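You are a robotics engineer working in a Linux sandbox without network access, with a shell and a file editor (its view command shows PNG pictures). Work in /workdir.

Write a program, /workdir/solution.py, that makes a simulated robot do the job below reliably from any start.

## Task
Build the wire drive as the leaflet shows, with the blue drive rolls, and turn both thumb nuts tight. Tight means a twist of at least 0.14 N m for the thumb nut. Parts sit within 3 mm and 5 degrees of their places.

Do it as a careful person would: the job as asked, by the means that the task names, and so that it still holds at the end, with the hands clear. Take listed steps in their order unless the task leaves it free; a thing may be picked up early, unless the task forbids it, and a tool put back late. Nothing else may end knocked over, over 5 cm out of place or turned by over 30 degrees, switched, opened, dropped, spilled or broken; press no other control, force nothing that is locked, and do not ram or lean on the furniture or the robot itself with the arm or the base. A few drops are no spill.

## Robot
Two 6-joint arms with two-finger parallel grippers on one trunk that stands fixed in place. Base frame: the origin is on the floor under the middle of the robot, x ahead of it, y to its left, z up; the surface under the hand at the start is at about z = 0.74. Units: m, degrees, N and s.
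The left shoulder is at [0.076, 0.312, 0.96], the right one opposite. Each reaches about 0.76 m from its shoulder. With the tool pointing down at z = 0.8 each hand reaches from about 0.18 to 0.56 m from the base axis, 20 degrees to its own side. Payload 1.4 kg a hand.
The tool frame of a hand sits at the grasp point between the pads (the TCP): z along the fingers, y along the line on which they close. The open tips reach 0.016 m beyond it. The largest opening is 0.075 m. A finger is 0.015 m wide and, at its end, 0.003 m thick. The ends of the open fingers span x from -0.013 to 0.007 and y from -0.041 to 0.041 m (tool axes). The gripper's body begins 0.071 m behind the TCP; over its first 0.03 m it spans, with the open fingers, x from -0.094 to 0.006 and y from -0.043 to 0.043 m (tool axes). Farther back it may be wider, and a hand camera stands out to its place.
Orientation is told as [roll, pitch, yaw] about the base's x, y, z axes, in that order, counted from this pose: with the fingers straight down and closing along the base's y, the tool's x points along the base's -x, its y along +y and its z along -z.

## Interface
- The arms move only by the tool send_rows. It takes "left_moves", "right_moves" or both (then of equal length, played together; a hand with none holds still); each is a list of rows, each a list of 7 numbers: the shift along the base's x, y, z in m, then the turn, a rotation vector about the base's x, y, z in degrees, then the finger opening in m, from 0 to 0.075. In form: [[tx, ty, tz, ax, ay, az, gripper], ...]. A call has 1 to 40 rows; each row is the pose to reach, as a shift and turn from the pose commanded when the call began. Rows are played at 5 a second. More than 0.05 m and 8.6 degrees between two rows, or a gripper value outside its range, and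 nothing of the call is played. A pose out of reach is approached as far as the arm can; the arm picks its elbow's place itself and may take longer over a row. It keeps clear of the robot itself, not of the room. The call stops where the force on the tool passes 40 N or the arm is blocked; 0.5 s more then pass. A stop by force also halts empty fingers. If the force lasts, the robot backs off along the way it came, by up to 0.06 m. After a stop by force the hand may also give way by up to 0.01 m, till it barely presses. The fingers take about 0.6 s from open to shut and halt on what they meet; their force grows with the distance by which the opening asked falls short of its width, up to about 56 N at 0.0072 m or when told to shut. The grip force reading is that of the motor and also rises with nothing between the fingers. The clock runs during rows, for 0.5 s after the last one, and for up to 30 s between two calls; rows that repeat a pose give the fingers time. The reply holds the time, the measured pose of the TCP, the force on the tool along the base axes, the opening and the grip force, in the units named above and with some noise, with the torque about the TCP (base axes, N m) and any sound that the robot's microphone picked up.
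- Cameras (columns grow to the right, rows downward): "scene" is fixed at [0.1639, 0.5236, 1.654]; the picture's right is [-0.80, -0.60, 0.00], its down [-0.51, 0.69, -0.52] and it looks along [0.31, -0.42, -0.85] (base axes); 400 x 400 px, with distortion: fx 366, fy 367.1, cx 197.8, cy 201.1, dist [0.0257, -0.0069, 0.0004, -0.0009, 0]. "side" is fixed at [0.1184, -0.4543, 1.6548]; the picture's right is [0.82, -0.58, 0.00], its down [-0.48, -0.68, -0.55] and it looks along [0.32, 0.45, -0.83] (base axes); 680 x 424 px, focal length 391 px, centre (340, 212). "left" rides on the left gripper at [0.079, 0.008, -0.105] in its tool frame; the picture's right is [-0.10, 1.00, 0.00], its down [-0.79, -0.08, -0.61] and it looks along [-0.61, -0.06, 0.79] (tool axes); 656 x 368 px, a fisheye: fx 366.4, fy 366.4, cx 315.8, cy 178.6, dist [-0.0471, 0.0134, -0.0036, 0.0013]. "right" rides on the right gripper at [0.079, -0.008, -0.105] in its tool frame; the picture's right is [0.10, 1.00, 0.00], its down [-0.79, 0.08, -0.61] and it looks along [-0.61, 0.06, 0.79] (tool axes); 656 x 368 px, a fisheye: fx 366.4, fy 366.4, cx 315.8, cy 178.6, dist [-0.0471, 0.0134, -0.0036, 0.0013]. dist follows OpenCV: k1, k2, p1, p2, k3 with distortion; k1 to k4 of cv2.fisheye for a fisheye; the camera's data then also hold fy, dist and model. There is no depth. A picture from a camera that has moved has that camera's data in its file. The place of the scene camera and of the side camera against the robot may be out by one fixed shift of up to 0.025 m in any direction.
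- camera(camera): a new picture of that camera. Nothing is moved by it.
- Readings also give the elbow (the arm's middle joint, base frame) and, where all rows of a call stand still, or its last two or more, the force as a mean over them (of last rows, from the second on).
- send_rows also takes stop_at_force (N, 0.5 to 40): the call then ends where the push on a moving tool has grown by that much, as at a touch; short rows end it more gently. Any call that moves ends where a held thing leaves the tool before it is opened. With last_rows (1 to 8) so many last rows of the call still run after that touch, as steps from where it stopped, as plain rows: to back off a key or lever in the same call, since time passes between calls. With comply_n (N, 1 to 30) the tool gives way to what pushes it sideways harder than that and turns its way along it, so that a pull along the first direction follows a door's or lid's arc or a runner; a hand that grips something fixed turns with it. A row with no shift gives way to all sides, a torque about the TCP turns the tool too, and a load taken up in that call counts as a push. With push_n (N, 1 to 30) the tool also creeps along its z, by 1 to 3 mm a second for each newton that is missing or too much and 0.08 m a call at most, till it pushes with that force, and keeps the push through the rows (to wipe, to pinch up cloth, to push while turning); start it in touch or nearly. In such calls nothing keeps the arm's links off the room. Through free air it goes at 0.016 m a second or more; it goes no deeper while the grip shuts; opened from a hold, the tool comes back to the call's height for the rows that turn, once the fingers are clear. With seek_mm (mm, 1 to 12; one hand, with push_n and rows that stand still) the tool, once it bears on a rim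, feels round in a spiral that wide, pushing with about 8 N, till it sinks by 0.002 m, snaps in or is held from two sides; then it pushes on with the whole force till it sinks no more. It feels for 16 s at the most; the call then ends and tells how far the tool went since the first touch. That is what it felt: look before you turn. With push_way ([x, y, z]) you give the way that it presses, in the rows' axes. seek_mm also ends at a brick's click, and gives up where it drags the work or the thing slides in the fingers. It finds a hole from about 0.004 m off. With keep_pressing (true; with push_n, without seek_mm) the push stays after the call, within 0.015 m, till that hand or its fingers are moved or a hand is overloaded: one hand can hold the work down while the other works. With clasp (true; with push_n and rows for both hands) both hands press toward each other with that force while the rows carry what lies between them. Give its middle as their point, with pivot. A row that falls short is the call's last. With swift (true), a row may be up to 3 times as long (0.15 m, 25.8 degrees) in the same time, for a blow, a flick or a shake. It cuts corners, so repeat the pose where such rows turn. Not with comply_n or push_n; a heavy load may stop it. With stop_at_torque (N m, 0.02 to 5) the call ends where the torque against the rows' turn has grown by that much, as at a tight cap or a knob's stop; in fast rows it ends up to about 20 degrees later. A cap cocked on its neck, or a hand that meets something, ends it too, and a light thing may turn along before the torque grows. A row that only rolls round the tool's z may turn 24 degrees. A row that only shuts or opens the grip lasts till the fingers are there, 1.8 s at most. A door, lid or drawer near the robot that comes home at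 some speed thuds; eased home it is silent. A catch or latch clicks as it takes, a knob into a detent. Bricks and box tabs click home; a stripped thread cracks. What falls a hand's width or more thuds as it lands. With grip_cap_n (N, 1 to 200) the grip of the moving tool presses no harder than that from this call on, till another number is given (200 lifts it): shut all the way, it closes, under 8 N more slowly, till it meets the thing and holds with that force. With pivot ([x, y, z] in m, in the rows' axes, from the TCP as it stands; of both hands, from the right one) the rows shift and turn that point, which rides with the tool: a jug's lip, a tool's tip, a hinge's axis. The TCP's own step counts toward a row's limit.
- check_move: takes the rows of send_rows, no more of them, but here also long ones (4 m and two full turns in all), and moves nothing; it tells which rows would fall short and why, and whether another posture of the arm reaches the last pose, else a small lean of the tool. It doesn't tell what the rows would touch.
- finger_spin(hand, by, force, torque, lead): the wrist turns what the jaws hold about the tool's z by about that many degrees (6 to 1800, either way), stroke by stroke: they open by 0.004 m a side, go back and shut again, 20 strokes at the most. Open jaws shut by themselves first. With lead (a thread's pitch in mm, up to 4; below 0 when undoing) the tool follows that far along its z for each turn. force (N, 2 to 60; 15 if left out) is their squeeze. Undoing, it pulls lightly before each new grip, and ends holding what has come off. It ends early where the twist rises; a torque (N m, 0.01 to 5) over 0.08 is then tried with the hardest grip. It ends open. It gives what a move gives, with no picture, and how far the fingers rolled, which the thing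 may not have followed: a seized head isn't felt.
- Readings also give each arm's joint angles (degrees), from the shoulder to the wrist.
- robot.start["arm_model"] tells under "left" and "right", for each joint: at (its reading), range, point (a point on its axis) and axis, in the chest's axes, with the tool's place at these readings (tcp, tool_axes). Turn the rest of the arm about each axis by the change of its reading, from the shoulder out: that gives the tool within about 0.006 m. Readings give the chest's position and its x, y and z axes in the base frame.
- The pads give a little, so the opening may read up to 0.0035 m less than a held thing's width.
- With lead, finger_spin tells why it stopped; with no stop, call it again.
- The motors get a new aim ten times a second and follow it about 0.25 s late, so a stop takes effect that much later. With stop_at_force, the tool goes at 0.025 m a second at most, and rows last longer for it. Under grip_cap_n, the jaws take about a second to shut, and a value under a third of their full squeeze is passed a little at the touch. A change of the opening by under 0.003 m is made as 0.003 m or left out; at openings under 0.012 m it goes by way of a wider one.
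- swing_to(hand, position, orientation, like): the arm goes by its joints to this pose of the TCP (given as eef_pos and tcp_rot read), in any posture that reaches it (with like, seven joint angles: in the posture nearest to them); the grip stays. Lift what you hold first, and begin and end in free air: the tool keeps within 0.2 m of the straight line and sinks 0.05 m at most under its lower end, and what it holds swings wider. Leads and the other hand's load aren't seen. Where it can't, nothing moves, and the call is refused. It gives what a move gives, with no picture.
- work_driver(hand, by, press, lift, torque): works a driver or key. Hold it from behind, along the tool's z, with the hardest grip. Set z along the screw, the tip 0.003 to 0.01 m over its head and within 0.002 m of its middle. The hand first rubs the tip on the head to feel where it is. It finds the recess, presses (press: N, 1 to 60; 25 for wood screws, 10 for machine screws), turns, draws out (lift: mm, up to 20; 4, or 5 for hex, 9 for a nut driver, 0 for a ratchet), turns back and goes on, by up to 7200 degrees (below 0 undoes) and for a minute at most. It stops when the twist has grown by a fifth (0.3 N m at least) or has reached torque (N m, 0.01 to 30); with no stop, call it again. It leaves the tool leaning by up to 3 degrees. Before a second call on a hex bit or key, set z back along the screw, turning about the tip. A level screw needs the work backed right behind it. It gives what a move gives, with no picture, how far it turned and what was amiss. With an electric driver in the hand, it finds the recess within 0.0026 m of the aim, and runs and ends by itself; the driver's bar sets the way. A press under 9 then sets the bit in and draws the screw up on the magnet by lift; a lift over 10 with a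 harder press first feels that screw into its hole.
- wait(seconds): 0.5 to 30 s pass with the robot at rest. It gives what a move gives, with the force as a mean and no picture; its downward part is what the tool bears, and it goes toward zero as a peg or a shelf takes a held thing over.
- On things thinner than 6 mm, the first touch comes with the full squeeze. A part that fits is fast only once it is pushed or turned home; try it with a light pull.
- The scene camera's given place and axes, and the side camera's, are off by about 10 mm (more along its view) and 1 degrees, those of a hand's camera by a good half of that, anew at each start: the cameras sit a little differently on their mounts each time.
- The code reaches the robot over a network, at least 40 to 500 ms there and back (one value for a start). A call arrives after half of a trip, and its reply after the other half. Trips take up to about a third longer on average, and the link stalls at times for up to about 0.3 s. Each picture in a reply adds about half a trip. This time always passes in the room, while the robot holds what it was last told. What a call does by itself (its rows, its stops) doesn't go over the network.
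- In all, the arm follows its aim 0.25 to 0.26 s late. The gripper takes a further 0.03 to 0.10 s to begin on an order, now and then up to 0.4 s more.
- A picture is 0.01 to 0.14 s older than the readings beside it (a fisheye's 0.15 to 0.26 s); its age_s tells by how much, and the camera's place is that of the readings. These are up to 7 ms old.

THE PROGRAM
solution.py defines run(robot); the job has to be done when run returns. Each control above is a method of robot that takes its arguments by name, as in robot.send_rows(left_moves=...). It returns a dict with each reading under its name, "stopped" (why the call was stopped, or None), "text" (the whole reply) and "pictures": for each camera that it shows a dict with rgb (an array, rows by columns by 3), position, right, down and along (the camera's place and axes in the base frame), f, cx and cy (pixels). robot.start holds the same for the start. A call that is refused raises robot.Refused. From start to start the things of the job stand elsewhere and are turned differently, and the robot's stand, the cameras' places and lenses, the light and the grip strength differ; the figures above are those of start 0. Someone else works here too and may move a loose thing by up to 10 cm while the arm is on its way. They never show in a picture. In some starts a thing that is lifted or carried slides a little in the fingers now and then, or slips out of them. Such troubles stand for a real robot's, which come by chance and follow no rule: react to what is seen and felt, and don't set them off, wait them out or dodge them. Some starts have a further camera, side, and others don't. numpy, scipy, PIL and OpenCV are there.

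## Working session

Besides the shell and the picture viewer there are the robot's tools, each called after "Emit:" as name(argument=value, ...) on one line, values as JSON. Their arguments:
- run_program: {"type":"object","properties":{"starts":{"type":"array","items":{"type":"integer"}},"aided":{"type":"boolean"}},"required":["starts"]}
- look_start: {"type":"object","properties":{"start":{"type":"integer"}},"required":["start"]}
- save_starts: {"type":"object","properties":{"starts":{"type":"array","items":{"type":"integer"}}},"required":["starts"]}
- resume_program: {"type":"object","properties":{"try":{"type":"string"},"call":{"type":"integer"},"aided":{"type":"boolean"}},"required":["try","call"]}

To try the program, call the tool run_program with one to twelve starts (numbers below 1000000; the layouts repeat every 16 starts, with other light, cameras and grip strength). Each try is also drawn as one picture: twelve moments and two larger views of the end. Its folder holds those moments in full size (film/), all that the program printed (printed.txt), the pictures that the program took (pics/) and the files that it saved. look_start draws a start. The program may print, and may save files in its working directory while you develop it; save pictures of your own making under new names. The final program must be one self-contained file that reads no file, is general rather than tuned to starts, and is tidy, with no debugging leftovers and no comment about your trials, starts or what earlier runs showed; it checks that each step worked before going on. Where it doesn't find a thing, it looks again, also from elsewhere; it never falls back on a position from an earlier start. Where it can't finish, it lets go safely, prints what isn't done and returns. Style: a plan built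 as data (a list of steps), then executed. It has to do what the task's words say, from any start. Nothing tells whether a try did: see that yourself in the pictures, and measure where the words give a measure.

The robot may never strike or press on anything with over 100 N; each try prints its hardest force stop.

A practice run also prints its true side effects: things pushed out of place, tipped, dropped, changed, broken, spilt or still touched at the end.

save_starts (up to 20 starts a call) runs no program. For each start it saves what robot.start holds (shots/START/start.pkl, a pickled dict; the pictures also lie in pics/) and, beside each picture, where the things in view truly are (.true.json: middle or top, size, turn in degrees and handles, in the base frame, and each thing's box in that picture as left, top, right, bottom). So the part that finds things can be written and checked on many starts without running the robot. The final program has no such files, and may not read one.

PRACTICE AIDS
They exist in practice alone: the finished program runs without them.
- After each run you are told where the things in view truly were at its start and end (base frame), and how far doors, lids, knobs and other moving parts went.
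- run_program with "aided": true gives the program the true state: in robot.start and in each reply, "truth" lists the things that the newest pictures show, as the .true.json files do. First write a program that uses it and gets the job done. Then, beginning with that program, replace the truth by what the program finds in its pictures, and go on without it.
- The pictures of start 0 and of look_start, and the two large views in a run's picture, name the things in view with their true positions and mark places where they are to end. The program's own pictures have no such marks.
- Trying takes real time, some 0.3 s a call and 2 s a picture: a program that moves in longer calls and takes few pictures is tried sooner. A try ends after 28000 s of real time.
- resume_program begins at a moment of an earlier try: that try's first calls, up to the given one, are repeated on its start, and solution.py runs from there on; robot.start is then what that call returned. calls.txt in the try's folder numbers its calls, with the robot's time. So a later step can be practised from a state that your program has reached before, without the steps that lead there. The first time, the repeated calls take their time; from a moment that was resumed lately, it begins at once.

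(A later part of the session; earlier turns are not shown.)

```bash
cd /workdir; wc -l src/*; cat src/e_chain.py; cat src/d_kinds.py
```

```text
    97 src/a_math.py
   130 src/b_shape.py
    47 src/c_hand.py
   133 src/c_parts.py
    95 src/d_kinds.py
   206 src/d_view.py
    77 src/e_chain.py
   246 src/f_arm.py
   230 src/g_find.py
    97 src/h_bench.py
   163 src/i_grips.py
   140 src/i_pinch.py
   241 src/j_scout.py
    61 src/k_plan.py
   453 src/l_job.py
  2416 total


# ---------------------------------------------------------------- an arm's joints

JOINTS = [0, 1, 3, 4, 5, 6]


class Chain:
    """The six joints of one arm: a swivel, three parallel hinges, and two wrist axes that meet."""

    def __init__(self, start, side):
        model = start["arm_model"][side]
        chest = pose(np.array(start["chest position"]) * 1000, np.array(start["chest axes"]).T)
        self.rest = np.array(model["at"], float)[JOINTS]
        self.range = np.array(model["range"], float)[JOINTS]
        self.points = apply(chest, np.array(model["point"])[JOINTS] * 1000)
        self.axes = np.array([unit(chest[:3, :3] @ a) for a in np.array(model["axis"])[JOINTS]])
        u, _, v = np.linalg.svd(np.array(model["tool_axes"]).T)
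        self.tool = chest @ pose(np.array(model["tcp"]) * 1000, u @ v)
        along = np.linalg.lstsq(np.c_[self.axes[5], -self.axes[4]], self.points[4] - self.points[5], rcond=None)[0]
        wrist = self.points[5] + along[0] * self.axes[5]
        self.wrist = apply(inv(self.tool), wrist)
        self.base = self.points[0] * (1, 1, 0)
        out = cross(self.axes[1], np.array([0, 0, 1.0]))
        joints = [complex(p[2], (p - self.base) @ out) for p in (*self.points[1:4], wrist)]
        self.shoulder, self.links = joints[0], np.abs(np.diff(joints))
        self.zero = 0.0
        self.signs = np.array([np.sign(self.axes[0, 2]), 1, 1, 1, 1, 1])
        for k in (4, 5):
            change = self.solve(self.forward(self.rest + np.eye(6)[k])) - self.solve(self.tool)
            self.signs[k] = np.sign(change[k])
        self.zero = self.rest - self.solve(self.tool)

    def frames(self, q):
        """How each link has moved from its rest, and the joints' points and axes."""
        moved, points, axes = np.eye(4), [], []
        for point, axis, change in zip(self.points, self.axes, np.radians(q - self.rest)):
            points.append(apply(moved, point))
            axes.append(moved[:3, :3] @ axis)
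            r = rot(axis * change)
            moved = moved @ pose(point - r @ point, r)
        return moved, np.array(points), np.array(axes)

    def forward(self, q):
        return self.frames(q)[0] @ self.tool

    def nudge(self, q, move):
        """The joints' turns that shift the tool by this much to first order, held in check near the straight elbow."""
        swivel, upper, bend, wrist, aside, _ = np.radians((q - self.zero) * self.signs).tolist()
        a, b, c = (cmath.rect(*link) for link in zip(self.links, (upper, upper + bend, upper + bend + wrist)))
        flat = complex(*move[:2]) * cmath.rect(1, -swivel)
        swing, last = flat.imag / (self.shoulder + a + b + c).imag, c / abs(c)
        pitch = swing * last.real * math.tan(aside)
        span = (complex(move[2], flat.real) - 1j * c * pitch) / abs(a * b) * math.sin(bend) / (math.sin(bend) ** 2 + 0.009)
        first, second = (span * b.conjugate()).real, -(span * a.conjugate()).real
        return self.signs * np.degrees([swing, first, second - first, pitch - second, -swing * last.imag, swing * last.real / math.cos(aside)])

    def bend(self, q):
        return q[2] - self.zero[2]

    def solve(self, tool):
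        """The joint angles for a tool pose; out of reach, the elbow's bend is negative."""
        wrist = apply(tool, self.wrist) - self.base
        swivel = math.atan2(wrist[1], wrist[0])
        out, side = np.array([math.cos(swivel), math.sin(swivel), 0]), np.array([-math.sin(swivel), math.cos(swivel), 0])
        z = tool[:3, 2]
        last = complex(z[2], z @ out)
        span = complex(wrist[2], wrist @ out) - self.links[2] * last / abs(last) - self.shoulder
        a, b = self.links[:2]
        cosine = (abs(span) ** 2 - a * a - b * b) / (2 * a * b)
        bend = math.acos(max(cosine, -1.0)) if cosine < 1 else -math.sqrt(2 * (cosine - 1))
        upper = np.angle(span) - math.atan2(b * math.sin(bend), a + b * math.cos(bend))
        hinge = unit(cross(side, z))
        roll = math.atan2(tool[:3, 1] @ hinge, tool[:3, 0] @ hinge)
        angles = np.degrees([swivel, upper, bend, np.angle(last) - upper - bend, math.asin(z @ side), roll])
        middle = self.range.mean(1)
        return middle + wrap(self.signs * angles + self.zero - middle)


MAT, BLUE, GREEN, RED, YELLOW, BRASS, STEEL, BLACK, OTHER, HIDDEN = range(10)
UPRIGHT = (0, 0, -1)


class Kind:
    """A kind of part and how it is taken: about an upright through hold, with the fingertips down to one of the floors.

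    widths maps the directions of closing (degrees from the part's y) to the width between the pads.
    """

    def __init__(self, name, count, weight, shape, colours, floors, widths, hold=(0, 0), period=360):
        self.name, self.count, self.weight, self.shape, self.colours = name, count, weight, shape, colours
        self.floors, self.widths, self.hold, self.period = floors, widths, hold, period
        self.round, self.flat = period < 90, len(widths) <= 4
        self.worth = np.zeros(HIDDEN + 1, np.float32)
        self.worth[[MAT, *colours]] = [-1, 1] + [0.6] * (len(colours) - 1)

    def levels(self, place):
        """The heights of the part's lowest and highest point."""
        heights = apply(place, self.shape.skin)[:, 2]
        return heights.min(), heights.max()

    def resting(self, down):
        """The part with this direction of its own pointing down, on the level 0, with its middle over the origin."""
        place = arc(down, UPRIGHT)
        return shift(*-apply(place, self.shape.centre)[:2], -self.levels(place)[0]) @ place

    def like(self, place, old):
        """The pose or, if the part looks the same after half a turn, that one: whichever is nearer to the old."""
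        return min((place @ turn("z", a) for a in range(0, 360, max(self.period, 180))), key=lambda p: angle(p @ inv(old)))

    def poses(self, down):
        """The ways in which it can face when it rests with that direction down."""
        yaws = range(0, 360, 15) if down != UPRIGHT else (0,) if self.round else range(0, self.period, 15)
        return [turn("z", a) @ self.resting(down) for a in yaws]


def all_round(width):
    return dict.fromkeys(range(0, 360, 15), width)


def four_ways(thickness, length):
    return {0: thickness, 90: length, 180: thickness, 270: length}


PLATE, LEAFLET, PLATFORM = plate_shape(), leaflet_shape(), platform_shape()
SMALL_GEAR = Kind("small gear", 1, 0.4, gear_shape(12, 13.45, 11.95, 8.96, 4.03, 18), (BRASS, YELLOW, BLACK), (9.8,), all_round(18), period=30)
LARGE_GEAR = Kind("large gear", 2, 0.9, gear_shape(20, 20.9, 19.15, 10.67, 5.07, 20), (STEEL, BLACK), (10.2,), all_round(21.3), period=18)
BLUE_ROLL = Kind("blue drive roll", 2, 0.75, roll_shape(), (BLUE, STEEL, BLACK), (2.0,), all_round(40), period=0)
YELLOW_ROLL = Kind("yellow drive roll", 2, 0.75, BLUE_ROLL.shape, (YELLOW, BRASS, STEEL, BLACK), (2.0,), all_round(40), period=0)
NUT = Kind("thumb nut", 2, 0.25, nut_shape(), (BLACK, STEEL, BRASS), (3.5,), all_round(26), period=0)
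MIDDLE_GUIDE = Kind("middle guide", 1, 0.9, middle_guide_shape(), (BRASS, YELLOW), (20.0, 25.0), four_ways(13.8, 23.7), period=180)
INLET_GUIDE = Kind("inlet guide", 1, 0.3, inlet_guide_shape(), (GREEN, BRASS), (20.0, 25.0), four_ways(15.5, 19.6))
LEFT_ARM = Kind("left pressure arm", 1, 1.75, arm_shape(-1), (STEEL, BLACK), (30.0, 33.5), four_ways(11.8, 23.7), (-27.7, -2.2))
RIGHT_ARM = Kind("right pressure arm", 1, 1.75, arm_shape(1), (STEEL, BLACK), (30.0, 33.5), four_ways(11.8, 23.7), (27.7, -2.2))
TENSIONER = Kind("tensioner", 2, 0.8, tensioner_shape(), (RED, BLACK, STEEL), (11.0, 15.7), all_round(16.2))
KINDS = (SMALL_GEAR, LARGE_GEAR, BLUE_ROLL, YELLOW_ROLL, NUT, MIDDLE_GUIDE, INLET_GUIDE, LEFT_ARM, RIGHT_ARM, TENSIONER)
# The directions, in a part's frame, that can point down when it has fallen over; those that look alike are left out.
FALLS = {SMALL_GEAR: ((0, 1, 0), (0, 0.92, 0.38), (0, 0.01, 1)), LARGE_GEAR: ((0, 1, 0), (0, 0.78, 0.62), (0, 0.01, 1)),
         BLUE_ROLL: ((0, 1, 0),), YELLOW_ROLL: (), NUT: ((0, 1, 0),), MIDDLE_GUIDE: ((0, 1, 0), (1, 0, 0)), TENSIONER: ((1, -0.08, 0),),
         INLET_GUIDE: ((0, 1, 0), (0, -1, 0), (0, 0.01, 1), (-0.73, 0, -0.68), (0.87, 0, -0.49), (-1, 0, 0)),
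         LEFT_ARM: ((-0.08, 1, 0), (0.5, -0.3, 0.8), (0, -0.43, 0.9), (0.96, -0.26, 0), (-0.72, -0.69, 0)),
         RIGHT_ARM: ((0.08, 1, 0), (-0.5, -0.3, 0.8), (0, -0.43, 0.9), (-0.96, -0.26, 0), (0.72, -0.69, 0))}


class Thing:
    """One part. When it is lost, place tells where it was last and searches how often it has been looked for since.

    It is shaken once the fingers have been at it; failures lists the arms and poses that didn't get it.
    """

    def __init__(self, kind, place, score=1.0):
        self.kind, self.place, self.score = kind, place, score
        self.lost, self.searches, self.shaken, self.failures = False, 0, False, []

    @property
    def middle(self):
        return apply(self.place, self.kind.shape.centre)

    @property
    def fallen(self):
        return lean(self.place) > 8

    def found_at(self, place):
        self.place, self.lost, self.searches = self.kind.like(place, self.place), False, 0

    def doubt(self, shifts, yaw):
        """The belief that it has slid by about so many millimetres and turned by about so many degrees."""
        tip = 2.5 if self.fallen else 0.3
        return belief((shifts, shifts, min(2, shifts / 1.5)), (tip, tip, yaw), self.place)

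    def covers(self, point):
        return self.kind.shape.distance(apply(inv(self.place), [(*point[:2], self.middle[2])]))[0] < 6
```

```bash
cd /workdir; cat src/i_pinch.py; cat src/j_scout.py
```

```text
# ---------------------------------------------------------------- parts that have fallen over or lie awkwardly

PINCH_GAP = 11


def faces(axis, width, *spots):
    return [(pose(spot, ALONG[axis] @ turn("x", 90)), width, (0, 180)) for spot in spots]


def barrel(axis, width, *spots):
    return [(pose(spot, ALONG[axis]), width, range(0, 360, 20)) for spot in spots]


def block_sites(thickness, length):
    spots, skew = [(0, 0, z) for z in (3, 9, 17, 25, 31)], math.degrees(math.atan2(length, thickness))
    edges = [(pose(spot), math.hypot(thickness, length), (skew, 180 - skew, 180 + skew, -skew)) for spot in spots[3:]]
    return faces("y", thickness, *spots) + faces("x", length, *spots) + faces("z", 33.7, spots[2]) + edges


def wheel_sites(height, *barrels):
    return faces("z", height, (0, 0, height / 2)) + [site for width, z in barrels for site in barrel("z", width, (0, 0, z))]


def arm_sites(side):
    lug, fork = (side * 27.7, -2.2, 35), [(side * x, 0.5, 11) for x in (48, 61)]
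    return (faces("y", 11.8, lug) + faces("x", 23.7, lug) + faces("y", 10.1, *fork) + faces("y", 21.2, (0, 0, 14))
            + faces("z", 27.7, (0, 0, 14), (side * 16, -26, 14)) + faces("z", 21.3, *fork))


# Where the pads can close on a part: a frame midway between them, their distance, and their directions (degrees from the frame's y).
SITES = {SMALL_GEAR: wheel_sites(18, (18, 15), (26.5, 5)), LARGE_GEAR: wheel_sites(20, (21.3, 16), (41.5, 5)),
         BLUE_ROLL: wheel_sites(11.3, (40, 7)), NUT: wheel_sites(14.5, (26, 8)),
         MIDDLE_GUIDE: block_sites(13.8, 23.7), INLET_GUIDE: block_sites(15.5, 19.6), LEFT_ARM: arm_sites(-1), RIGHT_ARM: arm_sites(1),
         TENSIONER: wheel_sites(23.3, (16.2, 5), (16.2, 19)) + barrel("y", 23.1, (0, 52, 12))}
REVERSIBLE = (BLUE_ROLL, NUT, TENSIONER)


def directions(count):
    """Directions spread evenly over the sphere, the first of them straight down."""
    z, a = np.linspace(-1, 1, count), np.arange(count) * math.pi * (3 - math.sqrt(5))
    return np.c_[np.sqrt(1 - z * z) * np.cos(a), np.sqrt(1 - z * z) * np.sin(a), z]


DOWNS = directions(900)
NEAR = DOWNS @ DOWNS.T > math.cos(math.radians(9))


def tumbles(shape):
    """For each of the DOWNS: which of them is down once the shape has come to rest, and how far it has sunk by then."""
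    grid = shape.centre + np.mgrid[-25:26, -25:26, -25:26].reshape(3, -1).T * shape.radius / 25
    corners = shape.skin[ConvexHull(shape.skin).vertices] - grid[shape.distance(grid) < 0].mean(0)
    downs = DOWNS
    for step in np.geomspace(0.1, 0.01, 600):
        downs = downs - step * corners[(downs @ corners.T).argmax(1)] / shape.radius
        downs /= norm(downs, axis=1, keepdims=True)
    return (downs @ DOWNS.T).argmax(1), (DOWNS @ corners.T).max(1) - (downs @ corners.T).max(1)


class Pinch:
    """A grip from any side, at one of a part's sites. It comes and goes along the fingers."""

    slanted = True

    def __init__(self, site, closing, tilt, depth):
        self.frame, self.width, closings = site
        self.flat, self.tool = len(closings) == 2, self.frame @ pointing(closing, tilt) @ shift(-1.5, 0, -depth)
        self.cost = 1.5 * (len(closings) == 4) + (depth - 7) ** 2 / 80


@functools.lru_cache(maxsize=None)
class Righting:
    """The cost of standing a part of this kind up, by pinching it and letting it go with another of the DOWNS down.

    rests tells on which of them it then comes to lie; after is the cost from there on, and onward the least of that for each pinch.
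    """

    def __init__(self, kind):
        self.kind, self.pinches = kind, []
        for site in SITES[kind]:
            for choice in itertools.product(site[2], range(0, 360, 10), (7, 12, 16)):
                pinch = Pinch(site, *choice)
                if clearance(kind, pinch, 5) > 0.9 and (spare := clearance(kind, pinch, PINCH_GAP)) > 1.5:
                    pinch.cost += max(0, 4 - spare) ** 2 / 3 + norm(site[0][:3, 3] - kind.shape.centre) / 50
                    self.pinches.append(pinch)
        self.rests, drops = tumbles(kind.shape)
        self.holding = np.array([self.awkwardness(pinch, DOWNS) for pinch in self.pinches])
        self.stands = (self.rests == 0) | (self.rests == len(DOWNS) - 1) & (kind in REVERSIBLE)
        left = 30.0 * ~self.stands
        for _ in range(5):
            self.after = drops / 2 + np.maximum(left[self.rests], NEAR @ left[self.rests] / NEAR.sum(1))
            self.onward = (self.holding + self.after).min(1)
            left = np.minimum(left, 4 + (self.holding + self.onward[:, None]).min(0))

    def awkwardness(self, grip, downs, free=0.0):
        """The cost of holding the part with these directions down, this far over the table."""
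        room, (_, across, along) = headroom(self.kind, grip, downs, PINCH_GAP) + free, (downs @ grip.tool[:3, :3]).T
        cost = grip.cost + 2.5 * (1 - along) + 5 * across ** 2 + np.maximum(0, 4 - room) ** 2 / 10
        return np.where((room > 0.5) & (along > 0.42), cost, math.inf)

    def ahead(self, arms, place, down):
        """The effort that the next pinch needs when the part is let go in this pose."""
        if self.stands[down]:
            return 0.0
        rest, middle = self.rests[down], pose(self.kind.shape.centre)
        lying = place @ middle @ arc(DOWNS[rest], DOWNS[down]) @ inv(middle)
        costs = self.holding[:, rest] + self.onward
        costs -= costs.min()
        return min(10, *(costs[k] + effort(arm, lying @ self.pinches[k].tool) for k in np.argsort(costs)[:5] for arm in arms))

    def puts(self, bench, thing, takes):
        """Ways to set the thing down on the mat, after one of these takes."""
        points, legs = free_points(bench, thing), []
        for cost, arm, grip in takes:
            costs = self.awkwardness(grip, DOWNS) + self.after
            down = int(costs.argmin())
            handy = sorted(points, key=lambda p: abs(norm((p - arm.chain.base)[:2]) - 390) + norm((p - thing.middle)[:2]) / 4)
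            for point, yaw in itertools.product(handy[:18:3], range(0, 360, 24)):
                end = pose(point, turn("z", yaw)) @ self.kind.resting(DOWNS[down])
                if (strained := effort(arm, end @ grip.tool)) < 4:
                    legs.append((cost + costs[down] + self.ahead(bench.arms, end, down), strained, arm, grip, end))
        return [Way(cost + cost_of(bench, arm, end @ grip.tool, grip.width + PINCH_GAP, thing, grip.slanted), arm, grip, PINCH_GAP, thing, end, False)
                for cost, _, arm, grip, end in sorted(legs, key=lambda leg: leg[0] + leg[1])[:40]]

    def ways(self, bench, thing):
        """Ways to pinch the thing where it lies and to set it down in a better way."""
        free, takes = max(0, self.kind.levels(thing.place)[0] - bench.table - 4), []
        for pinch, onward in zip(self.pinches, self.onward):
            if (cost := self.awkwardness(pinch, -thing.place[2, :3], free)) + onward < math.inf:
                takes += [(cost + cost_at(bench, arm, thing, thing.place, pinch, PINCH_GAP), onward, arm, pinch) for arm in bench.arms]
        takes = sorted((take for take in takes if take[0] < math.inf), key=lambda take: take[0] + take[1])[:8]
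        return self.puts(bench, thing, [(cost, arm, pinch) for cost, _, arm, pinch in takes])


def best_way(bench, things, seat, relay):
    """The way in which to begin bringing one of the things to the seat, or None."""
    standing = [thing for thing in things if not thing.fallen]
    return (usual_way(bench, standing, seat, relay, PICKING_GAP) or usual_way(bench, standing, seat, relay, TIGHT_GAP)
            or easiest(way for thing in things for way in Righting(thing.kind).ways(bench, thing)))


# ---------------------------------------------------------------- looking round

# The tool's distance from the arm's foot, its height over the table, its tilt and its turn.
LOOKOUTS = ((230, 175, -8, 0), (260, 200, 0, 80), (260, 200, 0, -80), (330, 250, 3, 0), (420, 225, 8, 0))


def bearing(arm, point):
    x, y = point[:2] - arm.chain.base[:2]
    return math.degrees(math.atan2(y, x))


def viewpoint(target, yaw, tilt, distance):
    """The tool's pose from which its camera sees the target beside the fingers, from this far."""
    tool = pointing(yaw, tilt)
    return pose(target - apply(tool, (79 - 0.45 * distance, 0, -105 + 0.89 * distance)), tool)


def plate_in(view, guess, others=()):
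    """The plate as the picture shows it, some centimetres and degrees from the guess at the most."""
    starts = [nearer(view, guess, k) @ turn("z", a) for k in (0.9, 1, 1.1) for a in (-6, 0, 6)]
    return fit([view], PLATE, search(view, PLATE, starts, 70, belief(20, 5), others, 6).place, belief(20, 5), others)


def right_way_up(view, thing):
    """The thing's place. For the middle guide it may be the reverse: whichever puts its wire hole on the darker spot."""
    def darkness(guess):
        face = math.copysign(11.85, apply(inv(guess), view.frame[:3, 3])[0])
        patch = np.dstack([np.full((11, 11), face), *np.meshgrid(np.linspace(-2.5, 2.5, 11), np.linspace(18.4, 23.4, 11))])
        light = cv2.remap(tints(view)[..., 2].copy(), view.project(apply(guess, patch)).astype(np.float32), None, cv2.INTER_LINEAR)
        LOG("hole", light.min() - np.median(light))
        return light.min() - np.median(light)

    return min((thing.place, thing.place @ shift(z=34) @ turn("x", 180)), key=darkness) if thing.kind is MIDDLE_GUIDE else thing.place


class Scout:
    """Finds the plate, the leaflet and the loose things with the hands' cameras."""

    def __init__(self, bench):
        self.bench, self.views = bench, []

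    def look_from(self, arm, tool):
        self.bench.travel(arm, tool, opening=75)
        self.views.append(arm.look())
        return self.views[-1]

    def survey(self, solids):
        return Survey([view.arm.placed(view) for view in self.views], self.bench.plate, solids)

    def guesses(self, pictures):
        """Where the plate may be: by each fixed camera, then by a sweep of the hands."""
        for name in ("scene", "side"):
            if name in pictures:
                yield from plate_guesses([View(pictures[name])])
        for arm, side in itertools.product(self.bench.arms, (70, 35, 0, -30)):
            self.look_from(arm, arm.polar(side * arm.outward, 280, TABLE_HEIGHT + 250, 10))
        yield from plate_guesses(self.views)

    def find_plate(self, pictures):
        """Returns the arm that saw it."""
        bench = self.bench
        for guess in self.guesses(pictures):
            bench.plate = guess
            arm = min(bench.arms, key=lambda a: norm(guess[:3, 3] - a.chain.base))
            tilt = np.clip(math.degrees(math.atan2(norm((guess[:3, 3] - arm.chain.base)[:2]) - 200, 290)) - 27, 0, 35)
            view = self.look_from(arm, arm.polar(np.clip(bearing(arm, guess[:3, 3]), -90, 90), 280, TABLE_HEIGHT + 250, tilt))
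            found = max((plate_in(view, guess @ turn("z", a)) for a in (0, 180)), key=lambda f: f.gain)
            LOG("first", found.score, found.place[:3, 3], heading(found.place), lean(found.place))
            if found.score > 0.35 and found.length > 400:
                bench.add_sight(view, found)
                return arm
        raise Trouble("the plate was not found")

    def postures(self, arm, height):
        """Five poses, at least this high over the plate, that show it with joint angles that differ as much as they can."""
        centre = self.bench.plate[:3, 3]
        tools = [viewpoint(centre, bearing(arm, centre) + yaw, tilt, distance)
                 for yaw in range(-75, 76, 15) for tilt in (0, 10, 20, 30, 38) for distance in (230, 260, 300)]
        options = [(tool, arm.angles(tool)) for tool in tools if strain(arm, tool) < 0.5 and tool[2, 3] > centre[2] + height]
        chosen = sorted(options, key=lambda o: strain(arm, o[0]) + abs(o[1][5]) / 100 - o[0][2, 3] / 200)[:1]
        while 0 < len(chosen) < 5:
            chosen.append(max(options, key=lambda o: min(norm((o[1] - q) * (2, 2, 1, 1, 1, 0.5)) for _, q in chosen)))
        return [tool for tool, _ in chosen[:1] + sorted(chosen[1:], key=lambda o: o[1][5])]

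    def calibrate(self, arm):
        """Learns the arm's errors from pictures of the plate."""
        bench = self.bench
        for tool in self.postures(arm, 85):
            view = self.look_from(arm, tool)
            found = plate_in(view, bench.plate)
            LOG("calibrate", arm.side, found.score, untwist(inv(bench.plate) @ found.place) / DEGREES)
            if found.score > 0.38:
                bench.add_sight(view, found)

    def covered(self, arm, tool, cells):
        """Which of the points the arm's camera shows well from this pose."""
        frame = tool @ arm.mount
        seen = apply(inv(frame), cells)
        good = arm.lens.inside(arm.lens.pixels(seen), 15) & (norm(seen, axis=1) < 500) & (seen[:, 2] > 0)
        for shape, place in [(hand_shape(75), tool)] + self.bench.assembly() + self.bench.fixtures():
            good[good] = ~shape.hides(apply(inv(place), frame[:3, 3]), apply(inv(place), cells[good]), 4)
        return good

    def table_points(self):
        """The table's points round the plate that an arm can reach."""
        cells = apply(self.bench.plate, [(x, y, TABLE + 10) for x in range(-500, 501, 20) for y in range(-260, 321, 20)])
        reach = np.min([norm((cells - arm.chain.base)[:, :2], axis=1) for arm in self.bench.arms], axis=0)
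        return cells[(reach > 150) & (reach < 720)]

    def tour(self, arms, cells, enough):
        """Poses from which the arms add the most to what the pictures show of these points, in a handy order."""
        options = []
        for arm, side, (radius, height, tilt, yaw) in itertools.product(arms, range(-48, 109, 12), LOOKOUTS):
            tool = arm.polar(side * arm.outward, radius, TABLE_HEIGHT + height, tilt, yaw)
            if strain(arm, tool) < 0.85 and self.bench.room(apply(tool, arm.cloud(75))) > 15:
                options.append((arm, tool, self.covered(arm, tool, cells)))
        worth = 0.25 ** sum((self.covered(view.arm, view.tool, cells) for view in self.views), np.zeros(len(cells)))
        chosen = []
        while options and len(chosen) < 12:
            arm, tool, good = options.pop(int(np.argmax([worth @ option[2] for option in options])))
            if worth @ good < enough * len(cells):
                break
            worth[good] *= 0.25
            chosen.append((arm, tool))
        return sorted(chosen, key=lambda c: (arms.index(c[0]), bearing(c[0], c[1][:3, 3]) * c[0].outward))

    def take_stock(self, pictures):
        """Finds the plate, learns the arms' errors against it, and finds all else that is on the table."""
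        bench = self.bench
        first = self.find_plate(pictures)
        arms = sorted(bench.arms, key=lambda arm: arm is not first)
        for k, arm in enumerate(arms):
            self.calibrate(arm)
            bench.leaflet = self.survey(bench.assembly()).leaflet()
            for _, tool in (stop for stop in self.tour(arms[k:], self.table_points(), 0.02) if stop[0] is arm):
                self.look_from(arm, tool)
        bench.leaflet = self.survey(bench.assembly()).leaflet()
        survey = self.survey(bench.solids())
        bench.bare = survey.bare()
        bench.loose = [Thing(kind, bench.plate) for kind in KINDS for _ in range(kind.count)]
        for thing in bench.loose:
            thing.lost = True
        self.enter_finds(survey)
        LOG("stock", self)
        self.views = []

    def enter_finds(self, survey):
        """Gives the lost things the places that the survey finds for them. The longer a dropped thing is missed, the less is asked."""
        lost = [thing for thing in self.bench.loose if thing.lost]
        for found in survey.things([thing.kind for thing in lost], [thing.kind for thing in lost if thing.shaken]):
            thing = min((t for t in lost if t.kind is found.kind), key=lambda t: norm(t.middle - found.middle))
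            lost.remove(thing)
            LOG("found", found.kind.name, found.score, found.place[:3, 3], heading(found.place), lean(found.place))
            if thing.shaken and found.score > FAINT and (found.score < LIKELY or found.fallen or found.kind is MIDDLE_GUIDE):
                found = self.examine(found)
            if found.score > LIKELY - 0.03 * np.clip(thing.searches - 1, 0, 3) * thing.shaken:
                thing.found_at(found.place)
            elif thing.place is self.bench.plate:
                thing.place = found.place

    def close_look(self, thing, place, lengthwise=0):
        """A close picture of the thing at this place, or None; lengthwise is the worth of looking along its x."""
        bench, middle, options = self.bench, apply(place, thing.kind.shape.centre), []
        for arm, yaw, tilt in itertools.product(bench.arms, range(0, 360, 15), (8, 20, 32)):
            tool = viewpoint(middle, yaw, tilt, 205)
            eye = (tool @ arm.mount)[:3, 3]
            if effort(arm, tool) < math.inf:
                sight = 20 * blindness(bench, thing, place, eye) - lengthwise * abs(unit(eye - middle) @ place[:3, 0])
                options.append((cost_of(bench, arm, tool, 75, None) + sight, arm, tool))
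        cost, arm, tool = min(options, key=lambda option: option[0], default=(math.inf, None, None))
        if cost == math.inf:
            return None
        bench.travel(arm, tool, opening=75)
        return arm.look()

    def examine(self, found):
        """What a close look makes of a thing that was found on the mat."""
        bench, view = self.bench, self.close_look(found, found.place, 10)
        if view is not None:
            self.views.append(view)
            closer = self.survey(bench.solids()).best_at(found.kind, found.middle * (1, 1, 0) + (0, 0, bench.table), True)
            LOG("examine", view, closer)
            if closer is not None and closer.score > min(found.score, LIKELY):
                found = closer
            found.place = right_way_up(view, found)
        return found

    def search_plate(self, thing):
        """Looks whether a dropped thing lies on the plate."""
        bench = self.bench
        arm = min(bench.arms, key=lambda a: norm(bench.plate[:3, 3] - a.chain.base))
        views = [self.look_from(arm, tool) for tool in self.postures(arm, 100)]
        for view in views:
            view.frame = bench.plate @ inv(fit([view], PLATE, bench.plate, belief(1.5, 0.3), bench.assembly()[1:]).place) @ view.frame
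        found = stray_on(bench.assembly(), views, thing.kind)
        LOG("strayed", views, found, bench)
        if found.score > LIKELY:
            view = max(views, key=lambda v: abs(unit(v.frame[:3, 3] - found.middle) @ found.place[:3, 0]))
            thing.found_at(right_way_up(view, found))

    def find_lost(self, needed):
        """Looks for the lost things, first where they were last, and farther afield if no part of the needed kind is at hand."""
        bench, cells = self.bench, self.table_points()
        for reach, enough in ((130, 0.12), (260, 0.05), (2000, 0.02), (2000, 0.004)):
            short = all(thing.lost for thing in bench.loose if thing.kind is needed)
            lost = [thing for thing in bench.loose if thing.lost and (thing.searches < 2 or short and thing.kind is needed)]
            if not lost:
                break
            near = cells[np.min([norm((cells - thing.middle)[:, :2], axis=1) for thing in lost], axis=0) < reach]
            for arm, tool in self.tour(bench.arms, near, enough) if len(near) else ():
                self.look_from(arm, tool)
            for thing in lost:
                thing.searches += 1
            if self.views:
                self.enter_finds(self.survey(bench.solids()))
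            for thing in lost:
                if thing.lost and thing.shaken and thing.searches % 4 == 1:
                    self.search_plate(thing)
        self.views = []
        if all(thing.lost for thing in bench.loose if thing.kind is needed):
            raise Trouble("no %s was found" % needed.name)

    def confirm(self, view, target):
        """Makes sure that the target and its neighbours are still where they were seen."""
        bench = self.bench
        survey = Survey([view], bench.plate, bench.assembly() + bench.fixtures())
        known = [thing for thing in bench.loose if not thing.lost]
        for thing in known:
            shown = survey.shown(0, apply(thing.place, thing.kind.shape.skin[::5]))
            if norm(thing.middle - target.middle) < 140 and shown > (0.4 if thing is target else 0.9) and len(target.failures) < 3:
                foot = thing.middle - (0, 0, thing.kind.shape.centre[2])
                fill, _, place = survey.match(thing.kind, foot, [pose(-foot) @ thing.place])[0]
                LOG("confirm", thing.kind.name, shown, fill, (place - thing.place)[:2, 3])
                if fill < 0.2 or norm((place - thing.place)[:2, 3]) > 17:
                    found = search(view, thing.kind.shape, [thing.place], 20, thing.doubt(6, 8), bench.solids(thing))
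                    LOG("confirm edges", found.score)
                    thing.lost = found.score < 0.33
        if any(thing.lost for thing in known):
            raise Trouble("something has been moved")
```

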